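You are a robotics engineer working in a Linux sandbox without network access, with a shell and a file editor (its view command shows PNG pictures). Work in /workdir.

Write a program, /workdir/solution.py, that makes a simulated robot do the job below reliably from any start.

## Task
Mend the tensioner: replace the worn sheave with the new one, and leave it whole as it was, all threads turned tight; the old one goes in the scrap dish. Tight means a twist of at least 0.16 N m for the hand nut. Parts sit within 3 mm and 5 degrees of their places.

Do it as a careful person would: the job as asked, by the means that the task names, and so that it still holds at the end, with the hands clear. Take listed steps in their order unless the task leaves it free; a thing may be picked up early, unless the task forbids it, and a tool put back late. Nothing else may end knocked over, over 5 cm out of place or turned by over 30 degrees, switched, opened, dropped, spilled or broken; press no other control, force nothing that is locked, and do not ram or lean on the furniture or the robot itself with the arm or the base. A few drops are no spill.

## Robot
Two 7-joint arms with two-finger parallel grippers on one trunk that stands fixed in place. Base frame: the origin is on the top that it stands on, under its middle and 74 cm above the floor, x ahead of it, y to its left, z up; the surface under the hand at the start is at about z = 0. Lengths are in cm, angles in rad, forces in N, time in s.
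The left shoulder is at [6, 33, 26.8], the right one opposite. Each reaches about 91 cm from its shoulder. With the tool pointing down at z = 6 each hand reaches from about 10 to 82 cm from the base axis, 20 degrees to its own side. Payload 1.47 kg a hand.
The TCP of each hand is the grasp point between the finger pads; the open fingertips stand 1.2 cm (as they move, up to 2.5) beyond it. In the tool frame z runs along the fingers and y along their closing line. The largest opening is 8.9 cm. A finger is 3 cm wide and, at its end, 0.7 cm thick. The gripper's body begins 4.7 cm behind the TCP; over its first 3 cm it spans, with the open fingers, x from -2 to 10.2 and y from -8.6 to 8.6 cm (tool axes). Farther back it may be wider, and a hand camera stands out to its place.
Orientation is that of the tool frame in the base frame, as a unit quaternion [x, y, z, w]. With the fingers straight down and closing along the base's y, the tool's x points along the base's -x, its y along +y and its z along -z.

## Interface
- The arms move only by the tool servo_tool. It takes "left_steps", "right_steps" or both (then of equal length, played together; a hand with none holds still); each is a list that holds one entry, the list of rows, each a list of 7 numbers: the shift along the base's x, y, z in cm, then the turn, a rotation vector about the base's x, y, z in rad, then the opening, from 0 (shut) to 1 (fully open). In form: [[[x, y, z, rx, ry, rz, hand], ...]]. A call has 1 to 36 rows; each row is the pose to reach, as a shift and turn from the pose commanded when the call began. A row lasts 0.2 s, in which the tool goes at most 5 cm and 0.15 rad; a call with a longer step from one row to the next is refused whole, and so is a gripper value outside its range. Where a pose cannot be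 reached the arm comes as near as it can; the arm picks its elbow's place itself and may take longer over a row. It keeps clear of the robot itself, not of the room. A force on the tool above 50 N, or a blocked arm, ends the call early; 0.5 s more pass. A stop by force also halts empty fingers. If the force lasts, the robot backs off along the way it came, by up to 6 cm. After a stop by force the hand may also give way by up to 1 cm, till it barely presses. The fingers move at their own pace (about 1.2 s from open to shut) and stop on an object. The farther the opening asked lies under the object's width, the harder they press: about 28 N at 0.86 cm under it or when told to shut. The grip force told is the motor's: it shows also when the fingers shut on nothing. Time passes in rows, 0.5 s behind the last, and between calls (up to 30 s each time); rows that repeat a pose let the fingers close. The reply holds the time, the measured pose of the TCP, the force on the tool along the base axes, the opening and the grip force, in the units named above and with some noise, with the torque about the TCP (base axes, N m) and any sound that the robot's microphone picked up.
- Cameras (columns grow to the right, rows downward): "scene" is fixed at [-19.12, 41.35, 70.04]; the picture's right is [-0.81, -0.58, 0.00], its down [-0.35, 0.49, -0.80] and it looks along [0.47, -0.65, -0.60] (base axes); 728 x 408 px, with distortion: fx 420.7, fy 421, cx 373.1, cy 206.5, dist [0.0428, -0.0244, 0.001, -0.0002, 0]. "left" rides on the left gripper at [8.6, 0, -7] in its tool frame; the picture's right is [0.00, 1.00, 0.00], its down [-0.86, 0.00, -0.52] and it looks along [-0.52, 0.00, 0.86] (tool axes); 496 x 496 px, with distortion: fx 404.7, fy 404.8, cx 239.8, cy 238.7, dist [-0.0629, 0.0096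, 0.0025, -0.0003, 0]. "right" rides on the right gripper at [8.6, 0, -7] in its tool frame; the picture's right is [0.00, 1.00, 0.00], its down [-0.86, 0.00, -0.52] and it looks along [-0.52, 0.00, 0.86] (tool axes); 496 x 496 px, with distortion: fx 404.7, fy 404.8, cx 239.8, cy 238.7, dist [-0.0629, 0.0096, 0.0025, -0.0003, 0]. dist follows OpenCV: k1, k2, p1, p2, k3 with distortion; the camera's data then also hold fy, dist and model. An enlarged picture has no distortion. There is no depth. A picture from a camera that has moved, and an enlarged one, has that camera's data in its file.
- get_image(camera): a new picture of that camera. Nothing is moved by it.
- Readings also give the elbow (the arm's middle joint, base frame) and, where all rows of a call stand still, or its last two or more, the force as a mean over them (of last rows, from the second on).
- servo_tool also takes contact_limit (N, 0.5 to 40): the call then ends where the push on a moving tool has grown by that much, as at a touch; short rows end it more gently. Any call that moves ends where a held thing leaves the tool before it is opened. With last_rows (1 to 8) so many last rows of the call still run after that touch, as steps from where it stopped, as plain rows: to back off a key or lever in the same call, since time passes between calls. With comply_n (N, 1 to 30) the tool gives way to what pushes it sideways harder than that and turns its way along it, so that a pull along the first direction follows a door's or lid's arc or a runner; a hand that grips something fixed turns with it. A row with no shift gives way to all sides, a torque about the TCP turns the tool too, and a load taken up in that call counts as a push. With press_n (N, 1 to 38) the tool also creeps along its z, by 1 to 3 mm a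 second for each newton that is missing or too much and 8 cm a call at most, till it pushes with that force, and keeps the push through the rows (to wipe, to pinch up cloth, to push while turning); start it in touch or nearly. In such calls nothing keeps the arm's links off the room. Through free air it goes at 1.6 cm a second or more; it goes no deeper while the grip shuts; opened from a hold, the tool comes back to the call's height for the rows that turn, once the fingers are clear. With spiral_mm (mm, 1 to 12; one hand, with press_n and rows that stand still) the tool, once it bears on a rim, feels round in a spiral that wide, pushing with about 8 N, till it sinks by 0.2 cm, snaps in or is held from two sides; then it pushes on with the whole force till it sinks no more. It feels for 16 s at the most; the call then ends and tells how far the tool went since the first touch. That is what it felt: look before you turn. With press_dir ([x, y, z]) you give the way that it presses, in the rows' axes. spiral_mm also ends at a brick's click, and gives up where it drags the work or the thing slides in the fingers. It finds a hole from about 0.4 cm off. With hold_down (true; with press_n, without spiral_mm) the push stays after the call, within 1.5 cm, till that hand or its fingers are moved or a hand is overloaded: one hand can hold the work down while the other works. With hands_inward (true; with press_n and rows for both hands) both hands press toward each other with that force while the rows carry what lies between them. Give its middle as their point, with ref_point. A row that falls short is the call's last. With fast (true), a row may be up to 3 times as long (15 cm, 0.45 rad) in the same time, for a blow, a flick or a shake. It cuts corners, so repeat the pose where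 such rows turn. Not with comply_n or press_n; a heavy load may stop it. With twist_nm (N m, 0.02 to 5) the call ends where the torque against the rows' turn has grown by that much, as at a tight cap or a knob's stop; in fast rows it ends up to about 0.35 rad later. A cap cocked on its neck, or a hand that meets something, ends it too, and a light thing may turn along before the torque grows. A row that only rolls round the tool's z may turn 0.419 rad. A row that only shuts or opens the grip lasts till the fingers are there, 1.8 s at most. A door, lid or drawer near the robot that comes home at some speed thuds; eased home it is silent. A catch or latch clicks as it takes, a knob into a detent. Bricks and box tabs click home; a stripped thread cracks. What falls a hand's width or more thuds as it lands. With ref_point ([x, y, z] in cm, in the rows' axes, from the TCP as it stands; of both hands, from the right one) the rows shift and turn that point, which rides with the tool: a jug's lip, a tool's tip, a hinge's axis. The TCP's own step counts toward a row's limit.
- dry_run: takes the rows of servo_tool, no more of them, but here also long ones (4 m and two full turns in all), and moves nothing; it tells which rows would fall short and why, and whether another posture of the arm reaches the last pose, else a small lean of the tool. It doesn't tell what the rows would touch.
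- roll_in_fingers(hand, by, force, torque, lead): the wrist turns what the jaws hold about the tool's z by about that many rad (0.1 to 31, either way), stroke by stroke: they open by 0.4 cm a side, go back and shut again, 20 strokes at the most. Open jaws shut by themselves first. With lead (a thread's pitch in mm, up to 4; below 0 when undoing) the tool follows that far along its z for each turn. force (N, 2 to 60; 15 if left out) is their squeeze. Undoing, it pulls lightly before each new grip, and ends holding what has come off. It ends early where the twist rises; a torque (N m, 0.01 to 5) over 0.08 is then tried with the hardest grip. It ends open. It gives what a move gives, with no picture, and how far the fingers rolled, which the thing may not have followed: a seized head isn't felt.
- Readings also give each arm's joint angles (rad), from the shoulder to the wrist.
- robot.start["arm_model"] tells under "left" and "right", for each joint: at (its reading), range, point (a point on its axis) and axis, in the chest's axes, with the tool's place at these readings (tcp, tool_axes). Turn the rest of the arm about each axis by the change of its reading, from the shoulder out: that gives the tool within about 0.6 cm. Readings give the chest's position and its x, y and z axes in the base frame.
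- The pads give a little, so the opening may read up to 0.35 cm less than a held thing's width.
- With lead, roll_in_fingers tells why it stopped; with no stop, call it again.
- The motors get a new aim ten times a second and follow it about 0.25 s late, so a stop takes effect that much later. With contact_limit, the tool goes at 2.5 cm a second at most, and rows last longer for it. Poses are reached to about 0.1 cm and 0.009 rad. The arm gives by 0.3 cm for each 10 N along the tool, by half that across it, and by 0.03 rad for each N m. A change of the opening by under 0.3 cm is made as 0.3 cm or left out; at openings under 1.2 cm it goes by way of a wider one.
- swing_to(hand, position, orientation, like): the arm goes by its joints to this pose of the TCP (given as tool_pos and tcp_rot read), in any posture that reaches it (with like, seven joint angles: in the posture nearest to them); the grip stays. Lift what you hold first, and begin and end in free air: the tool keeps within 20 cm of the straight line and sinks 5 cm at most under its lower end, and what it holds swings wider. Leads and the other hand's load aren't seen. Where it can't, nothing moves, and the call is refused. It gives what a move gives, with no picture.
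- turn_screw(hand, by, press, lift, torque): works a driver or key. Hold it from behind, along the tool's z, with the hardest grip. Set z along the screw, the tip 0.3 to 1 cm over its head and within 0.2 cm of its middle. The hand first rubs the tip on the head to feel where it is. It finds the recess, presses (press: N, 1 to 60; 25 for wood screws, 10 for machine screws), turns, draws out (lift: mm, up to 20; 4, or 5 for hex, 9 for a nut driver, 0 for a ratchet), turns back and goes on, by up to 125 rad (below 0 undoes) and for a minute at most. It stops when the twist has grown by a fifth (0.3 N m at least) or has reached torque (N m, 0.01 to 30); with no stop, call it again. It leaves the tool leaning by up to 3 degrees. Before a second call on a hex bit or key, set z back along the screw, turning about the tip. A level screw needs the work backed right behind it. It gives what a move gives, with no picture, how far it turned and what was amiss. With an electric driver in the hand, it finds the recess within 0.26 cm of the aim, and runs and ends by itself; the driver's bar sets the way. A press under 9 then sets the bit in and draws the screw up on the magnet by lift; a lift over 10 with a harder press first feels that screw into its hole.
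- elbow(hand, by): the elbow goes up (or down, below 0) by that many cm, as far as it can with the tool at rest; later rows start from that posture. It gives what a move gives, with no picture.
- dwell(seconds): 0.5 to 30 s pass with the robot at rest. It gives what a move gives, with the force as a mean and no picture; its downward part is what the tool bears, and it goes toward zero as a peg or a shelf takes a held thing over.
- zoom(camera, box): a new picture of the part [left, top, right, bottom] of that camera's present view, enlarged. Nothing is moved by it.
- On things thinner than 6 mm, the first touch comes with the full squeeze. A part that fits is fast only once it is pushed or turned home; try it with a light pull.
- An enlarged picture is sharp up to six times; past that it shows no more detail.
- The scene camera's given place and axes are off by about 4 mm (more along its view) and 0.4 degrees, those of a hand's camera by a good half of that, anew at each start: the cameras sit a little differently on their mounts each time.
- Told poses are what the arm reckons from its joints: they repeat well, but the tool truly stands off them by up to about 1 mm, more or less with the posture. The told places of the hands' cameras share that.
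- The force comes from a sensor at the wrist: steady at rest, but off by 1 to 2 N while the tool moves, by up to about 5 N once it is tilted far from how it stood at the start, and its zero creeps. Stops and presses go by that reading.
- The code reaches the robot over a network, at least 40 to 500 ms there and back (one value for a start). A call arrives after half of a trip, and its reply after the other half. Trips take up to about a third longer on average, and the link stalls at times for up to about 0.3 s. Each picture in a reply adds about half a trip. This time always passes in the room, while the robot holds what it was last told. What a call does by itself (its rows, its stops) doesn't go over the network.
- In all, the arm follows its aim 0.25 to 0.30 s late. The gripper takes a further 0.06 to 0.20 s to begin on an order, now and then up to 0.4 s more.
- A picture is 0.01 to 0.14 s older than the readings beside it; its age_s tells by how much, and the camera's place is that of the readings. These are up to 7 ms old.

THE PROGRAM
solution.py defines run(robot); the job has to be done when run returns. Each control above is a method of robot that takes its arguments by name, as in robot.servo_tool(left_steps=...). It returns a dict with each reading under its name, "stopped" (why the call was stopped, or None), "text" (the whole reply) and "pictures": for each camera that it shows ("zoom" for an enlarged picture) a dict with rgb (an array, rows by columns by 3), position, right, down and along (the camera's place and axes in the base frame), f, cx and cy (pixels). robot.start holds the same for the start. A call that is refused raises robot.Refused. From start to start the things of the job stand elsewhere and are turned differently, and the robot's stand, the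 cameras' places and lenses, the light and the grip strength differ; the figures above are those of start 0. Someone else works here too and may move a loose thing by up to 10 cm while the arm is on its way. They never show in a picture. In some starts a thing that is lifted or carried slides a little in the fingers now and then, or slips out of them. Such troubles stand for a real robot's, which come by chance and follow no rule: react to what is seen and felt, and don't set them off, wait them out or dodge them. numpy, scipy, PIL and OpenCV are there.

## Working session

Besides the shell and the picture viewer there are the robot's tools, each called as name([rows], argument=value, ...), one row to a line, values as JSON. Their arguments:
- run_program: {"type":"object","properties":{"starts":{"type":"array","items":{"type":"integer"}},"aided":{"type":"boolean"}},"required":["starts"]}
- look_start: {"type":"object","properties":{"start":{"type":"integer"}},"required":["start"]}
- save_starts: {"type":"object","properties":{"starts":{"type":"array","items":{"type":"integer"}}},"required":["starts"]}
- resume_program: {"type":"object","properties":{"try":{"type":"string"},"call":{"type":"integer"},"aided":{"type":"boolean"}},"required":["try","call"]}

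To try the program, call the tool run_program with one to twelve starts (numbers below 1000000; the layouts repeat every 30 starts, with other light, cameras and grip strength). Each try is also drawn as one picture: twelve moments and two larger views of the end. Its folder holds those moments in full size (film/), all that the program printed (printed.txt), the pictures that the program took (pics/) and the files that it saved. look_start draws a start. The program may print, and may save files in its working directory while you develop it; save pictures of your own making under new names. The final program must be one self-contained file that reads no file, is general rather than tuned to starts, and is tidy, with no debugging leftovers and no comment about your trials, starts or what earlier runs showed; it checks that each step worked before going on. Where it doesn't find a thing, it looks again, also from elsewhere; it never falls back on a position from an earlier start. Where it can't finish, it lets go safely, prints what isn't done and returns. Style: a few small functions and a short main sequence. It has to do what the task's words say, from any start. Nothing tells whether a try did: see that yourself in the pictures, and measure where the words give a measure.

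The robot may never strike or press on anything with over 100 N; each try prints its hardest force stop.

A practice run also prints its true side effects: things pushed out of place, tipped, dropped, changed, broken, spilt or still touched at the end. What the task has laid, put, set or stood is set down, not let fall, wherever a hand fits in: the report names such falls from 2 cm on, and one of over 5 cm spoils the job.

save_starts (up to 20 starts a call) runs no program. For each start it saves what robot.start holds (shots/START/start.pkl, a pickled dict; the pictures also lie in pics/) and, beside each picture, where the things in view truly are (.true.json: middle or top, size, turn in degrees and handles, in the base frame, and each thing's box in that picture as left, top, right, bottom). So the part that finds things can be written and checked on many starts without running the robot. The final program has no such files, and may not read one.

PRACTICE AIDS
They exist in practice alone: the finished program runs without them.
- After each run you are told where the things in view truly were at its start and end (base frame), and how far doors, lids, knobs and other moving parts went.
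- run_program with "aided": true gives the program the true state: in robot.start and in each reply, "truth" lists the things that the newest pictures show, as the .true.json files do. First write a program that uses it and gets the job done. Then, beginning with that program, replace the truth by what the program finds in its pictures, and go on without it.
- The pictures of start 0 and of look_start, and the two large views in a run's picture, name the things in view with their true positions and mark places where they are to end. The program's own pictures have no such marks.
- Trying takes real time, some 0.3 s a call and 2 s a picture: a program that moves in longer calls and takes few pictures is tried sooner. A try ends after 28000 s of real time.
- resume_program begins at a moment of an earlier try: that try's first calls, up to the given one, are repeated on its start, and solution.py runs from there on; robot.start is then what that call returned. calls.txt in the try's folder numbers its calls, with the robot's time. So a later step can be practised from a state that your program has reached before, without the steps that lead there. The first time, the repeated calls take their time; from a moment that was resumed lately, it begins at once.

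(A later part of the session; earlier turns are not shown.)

View /workdir/tmp/a.png

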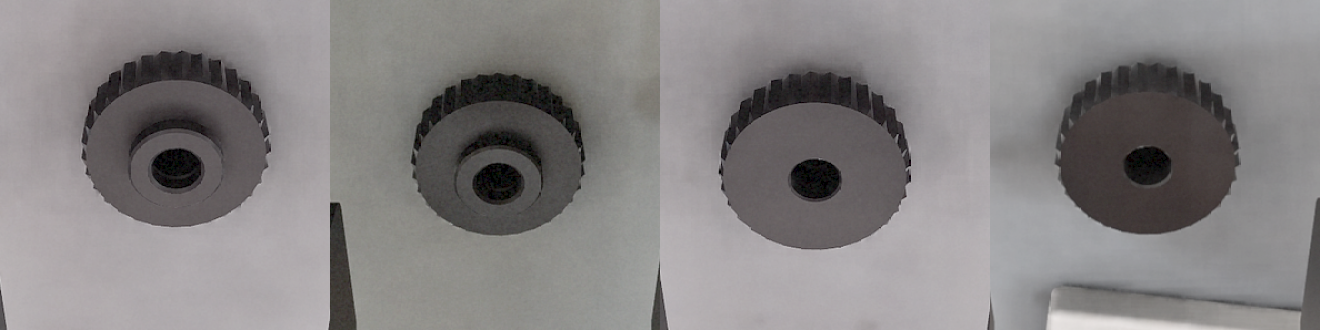

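```bash
cd /workdir && wc -l src/*.py && cat src/a_head.py src/b_view.py
```

```text
  122 src/a_head.py
   89 src/b_view.py
  158 src/c_map.py
  227 src/d_hand.py
  633 src/e_job.py
   56 src/z_dev.py
 1285 total
"""Mend the tensioner: strip it down to the worn sheave, scrap that, and build it up with the new one.

Lengths are in cm and angles in rad, in the base frame. A part's position is the middle of its foot.
"""
from contextlib import suppress
from dataclasses import dataclass, field

import cv2
import numpy as np
from scipy import ndimage
from scipy.optimize import least_squares
from scipy.spatial.transform import Rotation, Slerp

UP = np.array([0.0, 0.0, 1.0])


def wrap(angle):
    return (angle + np.pi) % (2 * np.pi) - np.pi


def heading(angle):
    return np.stack([np.cos(angle), np.sin(angle), 0 * angle], -1)


def bearing(vector):
    return np.arctan2(vector[..., 1], vector[..., 0])


def span(vector):
    """Length of a vector as seen from above."""
    return np.hypot(vector[..., 0], vector[..., 1])


def at_height(point, z):
    return np.array([point[0], point[1], z])


CIRCLE = heading(np.linspace(0, 2 * np.pi, 48, endpoint=False))


# ---------------------------------------------------------------- the parts

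# Weights of log red, green and blue that fall from a part to what lies round it.
LIGHT, DARK = (0.33, 0.33, 0.33), (-0.33, -0.33, -0.33)
YELLOW, OLIVE, BLUE = (-0.4, 1.3, -0.8), (-0.52, 1.3, -0.8), (-0.7, 0.0, 0.7)
# Ranges of hue, of saturation and of brightness beside the table's.
ORANGE, RUST = ((15, 42), (0.45, 1), (0.9, 9)), ((12, 42), (0.4, 1), (0.6, 9))
LEMON, BRASS = ((44, 68), (0.4, 1), (1.1, 9)), ((34, 68), (0.4, 1), (0.6, 9))
RED, NAVY = ((-12, 10), (0.4, 1), (0.7, 9)), ((200, 232), (0.4, 1), (0.7, 9))
BLACK, SHADED_LEMON = ((0, 360), (0, 1), (0, 0.45)), ((32, 68), (0.45, 1), (0.25, 9))


def edges(points, normals, low, high, tint):
    """An upright wall as rows of: x, y, outward normal, lowest and highest z, colour weights."""
    return np.hstack([points, normals, np.tile([low, high, *tint], (len(points), 1))])


def circle(radius, low, high, tint):
    return edges(radius * CIRCLE[:, :2], CIRCLE[:, :2], low, high, tint)


def oblong(length, width, low, high, tint):
    sides = [((x, s * width / 2), (0, s)) for s in (-1, 1) for x in np.linspace(-0.47, 0.47, 20) * length]
    ends = [((s * length / 2, y), (s, 0)) for s in (-1, 1) for y in np.linspace(-0.4, 0.4, 12) * width]
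    return edges(*map(np.array, zip(*sides, *ends)), low, high, tint)


@dataclass(eq=False)
class Kind:
    name: str
    height: float
    radius: float  # of the room that it takes up
    width: float  # between the fingers
    grip: float  # height of the finger tips above its foot
    tilt: float  # lean of the tool that holds it
    colour: tuple
    outline: np.ndarray


LEAN = 0.62  # lets the fingers go down beside the axle with the palm clear of its top
CAP = Kind("cap", 1.6, 0.8, 1.6, 0.25, 0.0, BRASS, circle(0.8, 0.05, 1.42, YELLOW))
CAP_PROFILE = [(0.62, 0.8), (0.8, 0.62), (0.8, -0.8), (0.42, -0.8)]  # radius and height from its middle, hole last
NUT = Kind("nut", 1.4, 1.7, 3.4, 0.3, 0.0, BLACK, circle(1.65, 0.45, 1.4, DARK))
LINK = Kind("link", 0.8, 4.6, 2.8, 0.15, 0.0, NAVY, oblong(8.8, 2.8, 0.0, 0.8, BLUE))
SPACER = Kind("spacer", 0.9, 1.1, 2.2, 0.15, LEAN, BRASS, np.vstack([
    circle(1.1, 0.85, 0.9, OLIVE), circle(0.74, 0.9, 0.9, DARK)]))
BALL_RACE = np.vstack([circle(0.885, 1.8, 1.8, LIGHT), circle(1.21, 1.8, 1.8, DARK)])
SHEAVE = Kind("sheave", 1.8, 4.5, 3.4, 1.05, LEAN, RUST, np.vstack([BALL_RACE, circle(3.62, 0.9, 0.9, DARK)]))
# A sheave that has fallen hub down. It is held by its rim and stood on it, so it takes more room.
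UPTURNED = Kind("sheave", 1.8, 7.5, 8.55, 5.3, 1.45, RUST, np.vstack([BALL_RACE, circle(3.62, 1.8, 1.8, DARK)]))

# The tensioner from its base up, with the height of each part's foot.
STACK = [(SHEAVE, 2.2), (SPACER, 4.0), (SHEAVE, 4.9), (SPACER, 6.7), (SHEAVE, 7.6), (SPACER, 9.4),
         (SHEAVE, 10.3), (LINK, 12.1), (NUT, 13.0), (CAP, 14.5)]
STUD_FOOT, STUD_TOP, POST_TOP = 12.1, 15.4, 13.5  # of the axle's threaded end and of the guard post
POST_GAP = 5.6  # from the axle to the guard post
THREAD, PITCH = 0.75, 0.125  # the nut's way along its thread, in all and in one turn
TORQUE = 0.24  # N m
DISH_FLOOR = 0.4


@dataclass(eq=False)
class Part:
    kind: Kind
    place: np.ndarray  # where it was last known to be
    seat: np.ndarray = None  # where it belongs
    yaw: float = 0.0
    mounted: bool = False
    worn: bool = False
    lost: bool = False  # whether it has to be looked for
    strayed: bool = False  # whether it came to where it lies by a fall or by someone else's hand
    tried: list = field(default_factory=list)  # the turns at which the hand has gone for it there
    doubted: bool = False  # whether it seemed to have slid in the fingers at the last look


class Stuck(Exception):
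    """The job can't go on."""


class Retry(Exception):
    """This part has to be taken afresh."""


# ---------------------------------------------------------------- seeing

class View:
    """A picture without distortion, its colours scaled so that the table is (1, 1, 1)."""

    def __init__(self, picture, table, mount_error):
        self.axes = np.array([picture[key] for key in ("right", "down", "along")])
        self.eye = np.array(picture["position"]) + mount_error @ self.axes
        self.focal, self.middle = picture["f"], np.array([picture["cx"], picture["cy"]])
        self.rgb = (picture["rgb"] / table).astype(np.float32)
        self.log = np.log(cv2.GaussianBlur(self.rgb, (0, 0), 0.8) + 0.15)
        self.shown = self.rgb.max(2) > 0.3  # the pixels that no finger hides
        self.match, self.excess = 0.0, np.zeros(3)

    def project(self, points):
        local = (points - self.eye) @ self.axes.T
        return local[..., :2] / np.maximum(local[..., 2:], 1e-3) * self.focal + self.middle

    def sample(self, image, points):
        """The image's values where these points show; NaN outside the picture."""
        pixels = self.project(points).astype(np.float32)
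        return cv2.remap(image, pixels, None, cv2.INTER_LINEAR, borderValue=(np.nan,) * 3)

    def trace(self, outline, pose):
        """Points and normals of an outline's silhouette; pose is x, y, z and yaw."""
        turn = Rotation.from_rotvec(pose[3] * UP)
        eye = turn.inv().apply(self.eye - pose[:3])
        faces_eye = ((eye[:2] - outline[:, :2]) * outline[:, 2:4]).sum(1) > 0
        z = np.where(faces_eye, outline[:, 4], outline[:, 5])
        return pose[:3] + turn.apply(np.c_[outline[:, :2], z]), turn.apply(np.c_[outline[:, 2:4], 0 * z])

    def contrast(self, outline, points, normals, gap):
        """How much the part's colour falls across each of these points (rows: the outline's)."""
        normals = gap * normals[:, None]
        fall = self.sample(self.log, points - normals) - self.sample(self.log, points + normals)
        return np.nan_to_num((fall * outline[:, None, 6:]).sum(2))

    def search(self, outline, pose, reach):
        """The pose, shifted by up to reach in x and y, at which the outline stands out most."""
        steps = np.arange(-reach, reach + 0.01, 0.15)
        shifts = np.stack(np.meshgrid(steps, steps, [0.0]), -1).reshape(-1, 3)
        points, normals = self.trace(outline, pose)
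        score = np.tanh(self.contrast(outline, points[:, None] + shifts, normals, 0.15) / 0.3).mean(0)
        return pose + np.r_[shifts[score.argmax()], 0]

    def fit(self, outline, pose, free):
        """Changes the pose's first free numbers till the outline lies on edges. Gives the share that does."""
        pose = np.array(pose, float)

        def misses(values):
            pose[:free] = values
            return ((self.project(self.trace(outline, pose)[0]) - found) * across).sum(1) * seen / scale

        for reach in (0.3, 0.15, 0.08):
            points, normals = self.trace(outline, pose)
            steps = np.linspace(-reach, reach, 31)
            line = points[:, None] + steps[:, None] * normals[:, None]
            fall = self.contrast(outline, line, normals, 0.04)
            weight = np.maximum(fall - 0.8 * fall.max(1, keepdims=True), 0) + 1e-9
            found = self.project(points + normals * (weight @ steps / weight.sum(1))[:, None])
            seen = fall.max(1) > 0.07
            along = self.project(points + 0.01 * np.cross(UP, normals)) - self.project(points)
            across = along[:, ::-1] * [1, -1] / (np.linalg.norm(along, axis=1, keepdims=True) + 1e-9)
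            scale = self.focal / np.linalg.norm(pose[:3] - self.eye)
            left = misses(least_squares(misses, pose[:free].copy(), loss="cauchy", f_scale=reach / 4).x)
        return pose, np.mean(seen & (np.abs(left) < 0.05))

    def measure(self, kind, place, yaw, reach):
        """The pose of such a part near this place and at its height, or None if it isn't there.

        Notes how well it matched, and as the excess how far off, along the line of sight, its size puts it.
        """
        start = self.search(kind.outline, np.r_[place, wrap(yaw) * (kind is LINK)], reach)
        pose, self.match = self.fit(kind.outline, start, 4 if kind is LINK else 3)
        LOG("measure", kind.name, pose, round(self.match, 2), "off", pose[:3] - place, view=self, item=(kind.outline, pose.copy()))
        sight = pose[:3] - self.eye
        self.excess = sight * (pose[2] - place[2]) / sight[2]
        pose[:3] -= self.excess
        return pose if self.match > 0.5 and abs(self.excess[2]) < 1.5 else None

    def round_about(self, image, place, radius):
        """The image's values on a level circle round this place."""
        return self.sample(image, place + radius * CIRCLE[None])[0]

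    def hull(self, pixels):
        """The mask of what these pixels enclose."""
        corners = cv2.convexHull(np.int32(16 * pixels.reshape(-1, 2).clip(-9999, 9999)))
        return cv2.fillConvexPoly(np.zeros(self.shown.shape, np.uint8), corners, 1, shift=4) > 0
```

```bash
cd /workdir && cat src/c_map.py src/d_hand.py
```

```text
CELL = 0.5
GRID = np.stack(np.meshgrid(np.arange(-15, 110, CELL), np.arange(-90, 90, CELL), [0.0], indexing="ij"), -1)[:, :, 0]
PLACES = GRID[::3, ::3].reshape(-1, 3)
TRUNK = [(np.zeros(3), 6.5, 13.0), (np.array([2.0, 0, 0]), 2.5, 99.0)]  # middle, radius and top of its foot and pole


def tinted(colour):
    def test(view):
        low, high = np.transpose(colour)
        hsv = cv2.cvtColor(view.rgb, cv2.COLOR_RGB2HSV)
        hsv[..., 0] = (hsv[..., 0] - low[0]) % 360 + low[0]
        return ((hsv >= low) & (hsv <= high)).all(2)
    return test


def largest(mask):
    labels, _ = ndimage.label(mask)
    return labels == 1 + np.bincount(labels.ravel(), minlength=2)[1:].argmax()


def bare(view):
    """The pixels that show the bare table: its widest smooth, grey stretch."""
    log = np.log(cv2.GaussianBlur(view.rgb, (0, 0), 1.5) + 0.02)
    grey = log.mean(2)
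    plain = (np.ptp(log, axis=2) < 0.16) & (grey > -0.7) & (grey < 0.3) & (np.hypot(*np.gradient(grey)) < 0.02)
    return largest(ndimage.binary_opening(plain, iterations=4))


def share(views, test, z):
    """For each cell of the grid at this height, the share of the pictures in which it passes the test."""
    passed, shown = 0.0, 0.5
    for view in views:
        masks = np.dstack([test(view) & view.shown, view.shown]).astype(np.float32)
        cells = np.nan_to_num(view.sample(masks, GRID + z * UP))
        passed, shown = passed + cells[..., 0], shown + cells[..., 1]
    return passed / shown


def ring(cells, inner, outer):
    """The mean of a map over a ring round each cell."""
    n = int(outer / CELL)
    radius = np.hypot(*np.mgrid[-n:n + 1, -n:n + 1]) * CELL
    kernel = ((radius >= inner) & (radius <= outer)).astype(np.float32)
    return cv2.filter2D(cells.astype(np.float32), -1, kernel / kernel.sum(), borderType=cv2.BORDER_CONSTANT)


def peak(score, least):
    return GRID.reshape(-1, 3)[score.argmax()].copy() if score.max() > least else None


def read(cells, points):
    index = np.moveaxis((points - GRID[0, 0])[..., :2] / CELL, -1, 0)
    return ndimage.map_coordinates(cells, index, order=1)


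def find_dish(views):
    return peak(ring(share(views, tinted(RED), 1.5), 0, 7.5), 0.45)


def lie_of_cap(view, place):
    """The cap's place near this one, and the way of its closed end that best explains its outline and its hole."""
    patch = ndimage.binary_fill_holes(largest(tinted(SHADED_LEMON)(view) & view.hull(view.project(place + 3 * CIRCLE))))
    if patch.sum() < 3000:
        return place, UP
    seen = patch * np.minimum(view.rgb[..., 1] / np.percentile(view.rgb[patch, 1], 25), 1)
    centre = np.argwhere(patch).mean(0)[::-1]
    sight = np.r_[(centre - view.middle) / view.focal, 1] @ view.axes
    middle = view.eye + sight * (place[2] + 0.8 - view.eye[2]) / sight[2]

    def misfit(way):
        rim = Rotation.align_vectors(way, UP)[0].apply(CIRCLE)
        rims = view.project(middle + [radius * rim + z * way for radius, z in CAP_PROFILE])
        body = np.argwhere(view.hull(rims))
        rims = centre + (rims - body.mean(0)[::-1]) * np.sqrt(patch.sum() / len(body))
        hole = view.hull(rims[-1]) & ((middle - view.eye) @ way > 0.8)
        return ((view.hull(rims) - 0.4 * hole - seen) ** 2).sum()

    return at_height(middle, place[2]), min([UP, -UP, *CIRCLE[::2]], key=misfit)


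class Bench:
    """Where the things stand and where the table is free."""

    def __init__(self, views):
        table = share(views, bare, 0.0)
        lit = ring(share(views, tinted(LEMON), 15.5), 0, 0.6) * ring(share(views, tinted(ORANGE), 11.2), 2.5, 4.2)
        self.axle, self.dish = peak(lit, 0.2), find_dish(views)
        self.spare = peak(ring(share(views, tinted(ORANGE), 0.9), 1.7, 4.2) * ring(table, 5.5, 7.5), 0.3)
        sought = {"tensioner": self.axle, "scrap dish": self.dish, "new sheave": self.spare}
        self.missing = [name for name, place in sought.items() if place is None]
        if self.missing:
            return
        link = share(views, tinted(NAVY), 12.6) * (span(GRID - self.axle) < 8)
        self.post = bearing(((GRID - self.axle) * link[..., None]).sum((0, 1)))
        free = largest(ndimage.binary_closing(table > 0.25, iterations=2) | (span(GRID - self.spare) < 6))
        self.room = ndimage.distance_transform_edt(free) * CELL
        plate = self.axle + 2 * heading(self.post)
        known = (span(GRID - plate) < 12) | (span(GRID - self.dish) < 11.5) | (span(GRID) < 11)
        tall = ndimage.binary_opening(~(free | known), iterations=2, border_value=1)
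        self.to_tall = ndimage.distance_transform_edt(~tall) * CELL
        self.loose = set()  # the parts that lie on the table
        self.shunned = []  # places where a part couldn't be laid
        self.hubs = []  # where the sheaves were seen on the axle
        self.top = 16.1  # of what is on the axle
        self.sound_red = 1.45  # how bright a sound sheave is in red, beside the table

    def room_at(self, places):
        """How far the table is free round these places."""
        return np.min([read(self.room, places), span(places - self.dish) - 9]
                      + [span(places - place) - 4 for place in self.shunned]
                      + [span(places - part.place) - part.kind.radius for part in self.loose], 0)

    def clearance(self, points, widths, margin, other_arm, targets):
        """How far level discs of these widths are from the things, but for the thing that each row's target is in.

        Whatever wasn't seen to be bare table or a known thing counts as tall, and away from the
        tensioner as wider by the margin, since it may get shifted.
        """
        way = heading(self.post)
        things = [(self.axle + 2 * way, 9.0, 2.2), (self.axle, 4.5, self.top), (self.axle, 1.0, STUD_TOP),
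                  (self.axle + POST_GAP * way, 0.5, POST_TOP), (self.dish, 9.0, 3.0), *TRUNK]
        things += [(part.place, part.kind.radius, part.place[2] + part.kind.height) for part in self.loose]
        gaps = [(span(points - middle) - radius + 99 * (span(targets - middle) < min(radius, 6))[:, None], top)
                for middle, radius, top in things]
        gaps += [(read(self.to_tall, points) - np.clip(span(points - self.axle) - 12, 0, margin), 28.0),
                 (np.min([span(points - middle) for middle in other_arm], 0) - 12.5, 99.0)]
        beside, above = np.array([(gap - widths, points[..., 2] - top) for gap, top in gaps]).swapaxes(0, 1)
        return np.where(np.minimum(beside, above) > 0, np.hypot(beside, above), np.maximum(beside, above)).min(0)

    def patches(self, views, part):
        """Maps of the part's colour, each with its height and a weight: on the stack, then on the table."""
        tint, middle = tinted(part.kind.colour), part.kind.height / 2
        if part.kind is not SHEAVE:
            for z in np.arange(self.top, min(self.top, STUD_FOOT) - 1.3, -0.9):
                yield share(views, tint, z + middle), z, 0.6 * (span(GRID - self.axle) < 5.5)
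        column = np.vstack([at_height(self.axle, z) + 4.8 * CIRCLE for z in (2.2, self.top + 1)])
        for view in views:
            view.shown &= ~view.hull(view.project(column))
        known = [(self.dish, 9), (self.axle, 10)] + [(other.place, other.kind.radius + 1) for other in self.loose]
        ground = np.max([share(views, bare, 0.0)] + [span(GRID - place) < radius for place, radius in known], 0)
        yield share(views, tint, middle + 0.3), 0.0, ring(ground, part.kind.radius + 1, part.kind.radius + 2.5)

    def find(self, views, part):
        """Notes where a lost part shows: a patch of its colour and size that is no other part, nor a dark hub."""
        radius, best = part.kind.radius, 0.17
        others = [span(GRID - other.place) > (other.kind.radius + 0.5 if other.kind.colour == part.kind.colour else 2.2)
                  for other in self.loose if other is not part and not other.lost]
        for cells, z, weight in self.patches(views, part):
            cells = cells * np.all(others, 0)
            score = (ring(cells, 0, radius) - ring(cells, radius + 0.8, radius + 1.8)) * weight
            LOG("find", part.kind.name, z, peak(score, 0), score.max())
            if score.max() > best:
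                place, best = peak(score, 0), score.max()
                offsets = (GRID - place) @ [1, 1j, 0]
                part.yaw = np.angle((cells * (np.abs(offsets) < radius + 1) * offsets ** 2).sum()) / 2
                part.place, part.lost, part.strayed = at_height(place, z), False, True


# ---------------------------------------------------------------- moving

WHOLE, NEAR = [0, 0, 496, 496], [100, 160, 380, 440]  # boxes of a hand's picture
FULL_OPENING, FINGER_TIP, TOOL_LENGTH = 8.9, 2.52, 27.5
UPPER_ARM_LENGTH, FOREARM_LENGTH = 29.8, 35.1
HIGH, LOW = 18.5, 3.3  # the least heights for an empty hand on its way, and for a carried part's foot
FREE_AIR = 35.0  # a height that is above all things
TURNS = np.linspace(-2.2, 2.2, 23)
SIDEWAYS = np.array([-1.4, 1.4])  # the turns at which the wrist lets the tool lean far over
# Balls (x, y, z, radius) in the tool's frame that cover the fingers, the palm, the camera and the body.
BALLS = np.array([(x, side * y, z, radius) for side in (-1, 1) for x, y, z, radius in (
    (0, 2.5, 1.5, 1.0), (0, 4, -2.5, 2.2), (0, 3.5, -7, 3.5), (8, 2.5, -8, 2.5), (0, 5, -25, 5.5))]
    + [(0, 0, -12, 5.5), (0, 0, -18, 5.5), (0, 0, -25, 6)])
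FOREARM = np.array([(0, 6), (12, 7), (24, 7)])  # the same for the forearm: distance from the wrist, radius


def attitude(azimuth, tilt):
    """The tool pointing down, its top leant by tilt toward the azimuth, its camera on the far side."""
    return Rotation.from_euler("ZY", np.stack(np.broadcast_arrays(azimuth, tilt + np.pi), -1))


def pinch(tilt):
    """The point in the tool's frame that is on a held part's axis, level with the fingers' lowest edge."""
    side, inset = np.copysign(1, tilt), np.interp(np.abs(tilt), [0, LEAN], [1.5, 0.18])
    return np.stack([side * (inset * np.cos(tilt) - 1.5), 0 * side, FINGER_TIP + side * inset * np.sin(tilt)], -1)


class Hand:
    """One arm. Its point is the pinch point; its turn is its azimuth counted from the way to its shoulder."""

    def __init__(self, robot, side):
        self.robot, self.side, self.reply, self.other = robot, side, robot.start, None
        self.sign = 1 if side == "left" else -1
        self.shoulder = np.array([6.0, 33.0 * self.sign, 26.8])
        self.opening, self.tilt, self.usual_turn = FULL_OPENING, 0.0, 0.4 * self.sign
        self.table_colour, self.mount_error = None, np.zeros(3)
        self.load, self.grip = None, 0.0  # the part that it holds, and how far its point is above that part's foot
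        self.home, self.resting, self.sounds = None, False, ""

    def reading(self, name):
        return np.array(self.reply[f"{self.side}_{name}"])

    rotation = property(lambda self: Rotation.from_quat(self.reading("tcp_rot")))
    point = property(lambda self: self.reading("tool_pos") + self.rotation.apply(pinch(self.tilt)))
    foot = property(lambda self: self.point - self.grip * UP)
    azimuth = property(lambda self: bearing(self.rotation.apply([0, 1, 0])) - np.pi / 2)
    joints = property(lambda self: self.reading("joint angles"))
    width = property(lambda self: float(self.reading("gripper_width")))
    force = property(lambda self: self.reading("contact_force"))
    empty = property(lambda self: self.width < self.opening + 0.4)

    def inward(self, points):
        return bearing(self.shoulder - points)

    def turn(self):
        wrist = self.sign * self.joints[6] if self.tilt == 0 else 0.0
        return wrist + wrap(self.azimuth - self.inward(self.point) - wrist)

    def rows(self, rows, **options):
        """Plays rows of shift and turn. Gives the reason if they were cut short."""
        steps = [[*map(float, row), self.opening / FULL_OPENING] for row in rows]
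        self.reply = self.robot.servo_tool(**{f"{self.side}_steps": [steps]}, **options)
        self.resting, self.sounds = False, self.sounds + str(self.reply.get("heard", ""))
        if self.load and self.empty:
            raise Retry(f"the {self.load.kind.name} slipped out of the fingers")
        return self.reply["stopped"]

    def follow(self, places, rotations, step, **options):
        """Takes the TCP through these poses, in rows of at most step cm."""
        places = np.vstack([self.reading("tool_pos"), places])
        rotations = Rotation.from_quat(np.vstack([self.reading("tcp_rot"), rotations.as_quat()]))
        counts = np.maximum(np.linalg.norm(np.diff(places, axis=0), axis=1) / step,
                            (rotations[1:] * rotations[:-1].inv()).magnitude() / 0.13).astype(int) + 1
        knots = np.arange(len(places))
        times = np.concatenate([knot + np.arange(1, count + 1) / count for knot, count in zip(knots, counts)])
        for first in range(0, len(times), 36):
            some = times[first:first + 36]
            aims = np.transpose([np.interp(some, knots, each) for each in places.T])
            turns = (Slerp(knots, rotations)(some) * self.rotation.inv()).as_rotvec()
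            if self.rows(np.hstack([aims - self.reading("tool_pos"), turns]), **options):
                break
            if np.linalg.norm(aims[-1] - self.reading("tool_pos")) > 1.5 or "out of reach" in self.reply["text"]:
                return "out of reach"
        return self.reply["stopped"]

    def go(self, point, rotation=None, step=3.0, **options):
        """Takes the pinch point straight there."""
        rotation = self.rotation if rotation is None else rotation
        return self.follow(point - rotation.apply(pinch(self.tilt)), rotation, step, **options)

    def rise(self, by, step, **options):
        return self.go(self.point + by * UP, step=step, **options)

    def roll(self, angle, pitch=0.0, **options):
        """Turns the upright tool about its own axis, rising by the pitch with each turn."""
        done = np.linspace(0, angle, int(abs(angle) / 0.4) + 2)[1:, None]
        return self.rows(done * [0, 0, pitch / (2 * np.pi), 0, 0, 1], **options)

    def roll_in_fingers(self, angle, **options):
        """Screws the nut between the fingers in by the robot's short strokes. Gives the reason if it stopped."""
        self.reply = self.robot.roll_in_fingers(
            hand=self.side, by=angle, force=30, lead=float(np.copysign(10 * PITCH, angle)), **options)
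        self.opening = NUT.width - 1.2 if self.holds(NUT) else self.width
        return self.reply["stopped"]

    def set_opening(self, opening):
        self.opening = float(np.clip(opening, 0, FULL_OPENING))
        self.rows([np.zeros(6)])

    def holds(self, kind):
        return abs(self.width - kind.width) < 0.4

    def arc(self, point, turn, tilt):
        """Points, turns and tilts of a way from here to this pose on which the wrist goes round the shoulder."""
        ends, tilts = np.array([self.point, point]) - self.shoulder, np.array([self.tilt, tilt])
        outwards = bearing(ends) + [self.turn(), turn]
        wrists = ends - TOOL_LENGTH * np.sin(tilts)[:, None] * heading(outwards)
        first, last = np.transpose([span(wrists), bearing(wrists), ends[:, 2], outwards, tilts])
        count = int(np.max(np.abs(last - first) * [0.4, 22, 0, 8, 8])) + 2
        reach, angle, z, outwards, tilts = np.linspace(first, last, count).T
        wrists = reach[:, None] * heading(angle) + z[:, None] * UP
        points = wrists + TOOL_LENGTH * np.sin(tilts)[:, None] * heading(outwards)
        return self.shoulder + points, outwards - bearing(points), tilts

    def clear_arc(self, bench, point, turn, tilt):
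        """The arc to this pose with each point at the lowest height that is clear, so that a load can't fall far."""
        points, turns, tilts = self.arc(point, turn, tilt)
        if read(bench.to_tall, points).min() < 1:  # past the table that was seen there may be a wall
            from_ends = np.minimum(span(points - points[0]), span(points - points[-1]))
            points += np.clip(span(points - self.shoulder) - 45, 0, from_ends)[:, None] * heading(self.inward(points))
        points[:, 2] = self.grip + LOW if self.load else np.maximum(points[:, 2], HIGH)
        lifts = np.arange(0, 29, 1.5)[:, None]
        ease = self.ease(bench, (points + lifts[..., None] * UP).reshape(-1, 3),
                         np.tile(turns, len(lifts)), np.tile(tilts, len(lifts)), passing=True)
        merit = np.minimum(ease, 1).reshape(len(lifts), -1) - 0.02 * lifts
        points[:, 2] += ndimage.maximum_filter1d(lifts[merit.argmax(0), 0], 3)
        return points, turns, tilts

    def sweep(self, points, turns, tilts):
        """Takes the pinch point through these poses, in pieces between which the arm's posture is put right."""
        rotations, self.tilt = attitude(self.inward(points) + turns, tilts), round(float(tilts[-1]), 6)
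        places = points - rotations.apply(pinch(tilts))
        for piece in np.array_split(np.arange(len(points)), 1 + int(len(points) / 12 + np.ptp(turns) / 0.7)):
            stopped = self.follow(places[piece], rotations[piece], 3.2)
            if stopped:
                return stopped
            self.straighten()

    def swing(self, point, turn):
        return self.sweep(*self.arc(point, turn, 0.0))

    def posture(self, flange, along):
        """For the tool at these flanges: points of the forearm, and how far the arm is inside its range."""
        inward = heading(self.inward(flange))
        back = inward - along * (inward * along).sum(1, keepdims=True)
        wrist = flange + 7.6 * back / np.linalg.norm(back, axis=1, keepdims=True)
        reach, rise = span(wrist - self.shoulder), wrist[:, 2] - self.shoulder[2]
        stretch = np.hypot(reach, rise)
        at_wrist = (stretch ** 2 + FOREARM_LENGTH ** 2 - UPPER_ARM_LENGTH ** 2) / (2 * FOREARM_LENGTH * stretch)
        slope = np.arccos(np.minimum(at_wrist, 1)) - np.arctan2(rise, reach)
        forearm = np.cos(slope)[:, None] * inward + np.sin(slope)[:, None] * UP
        bend = np.arctan2(-along[:, 2], -(along * inward).sum(1)) - slope - 0.22 + np.abs(np.cross(along, inward)[:, 2])
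        spare = 63.5 - np.hypot(reach, np.maximum(rise, 20))
        slack = np.min([spare + 1, 10 * spare, (stretch - 18) / 4, 5 * bend], 0)
        return wrist[:, None] + FOREARM[:, :1] * forearm[:, None], slack

    def ease(self, bench, points, turns, tilts, passing=False, spread=0.0):
        """By how many cm each pose is clear of the things and inside the arm's range, to work or to pass there.

        The spread is how much farther out than usual each finger stands.
        """
        axes = attitude(self.inward(points) + turns, tilts).as_matrix()
        balls = BALLS[:, :3] + np.sign(BALLS[:, :3]) * [0, spread, 0]
        balls = points[:, None] + (balls - pinch(tilts).reshape(-1, 1, 3)) @ axes.swapaxes(1, 2)
        forearm, slack = self.posture(balls[:, -1], axes[:, :, 2])
        balls = np.concatenate([balls, forearm, (points - self.grip * UP)[:, None]], 1)
        widths = np.r_[np.zeros(len(BALLS) + len(FOREARM)), self.load.kind.radius if passing and self.load else -99]
        other_arm = np.linspace(self.other.shoulder + [2, 0, 0], self.other.home, 3)
        clear = bench.clearance(balls, widths, 10 * (passing and not self.load), other_arm, points + 999 * passing)
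        return np.min([(clear - np.r_[BALLS[:, 3], FOREARM[:, 1], 0]).min(1), forearm[:, 0, 2] - 7, slack], 0)

    def best_turns(self, bench, points, tilt, turns=TURNS):
        """For each point the best of these turns, its ease, and a merit that also counts how usual it is."""
        ease = np.array([self.ease(bench, points, turn, tilt) for turn in turns])
        merit = np.minimum(ease, 3) - 0.6 * np.abs(turns - self.usual_turn)[:, None]
        return turns[merit.argmax(0)], ease[merit.argmax(0), np.arange(len(points))], merit.max(0)

    def best_turn(self, bench, kind, place, turns=TURNS):
        """The turn at which to hold such a part at this place, and its ease."""
        return [values[0] for values in self.best_turns(bench, place[None] + kind.grip * UP, kind.tilt, turns)[:2]]

    def take_posture(self, like):
        """Swings the arm to the posture nearest to these joint angles that leaves the tool where it is."""
        with suppress(self.robot.Refused):
            self.reply = self.robot.swing_to(hand=self.side, position=self.reading("tool_pos").tolist(),
                                             orientation=self.reading("tcp_rot").tolist(), like=np.array(like).tolist())

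    def straighten(self):
        """The arm twists as the tool moves. This undoes that: by small steps, or in free air if it has flipped over."""
        for _ in range(4):
            if 0.5 < abs(self.joints[2]) < 1.5:
                self.take_posture(self.joints + np.sign(self.joints[2]) * np.array([0.5, 0, -0.5, 0, 0, 0, 0]))
        if abs(self.joints[2]) >= 1.5 or abs(self.joints[4]) > 2.2:
            here = self.point
            LOG("flipped", here, self.joints)
            self.rise(max(FREE_AIR - here[2], 0), 3.0)
            self.take_posture([-self.sign * bearing(here - self.shoulder), 0, 0, 2, 0, 1.3, self.sign * self.turn()])
            self.go(here)

    def travel(self, bench, point, turn, tilt, **options):
        """Goes up, across by a clear arc, and down to the point; the options are for the way down."""
        if span(point - self.point) > 3 or abs(turn - self.turn()) > 0.3 or tilt != self.tilt:
            way = self.clear_arc(bench, point, turn, tilt)
            LOG("travel", self.side, point, turn, tilt, way[0][:, 2].round().astype(int), self.reading("joint angles"))
            if self.sweep(*way):
                raise Retry(f"the {self.side} arm was stopped on its way")
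        stopped = self.go(point, attitude(self.inward(point) + turn, tilt), 0.5 if options else 2.0, **options)
        if stopped or np.linalg.norm(self.point - point) > 1:
            raise Retry(f"the {self.side} hand fell short")

    def picture(self, box):
        return self.robot.zoom(camera=self.side, box=box)["pictures"]["zoom"]

    def look(self, box=NEAR):
        return View(self.picture(box), self.table_colour, self.mount_error)
```

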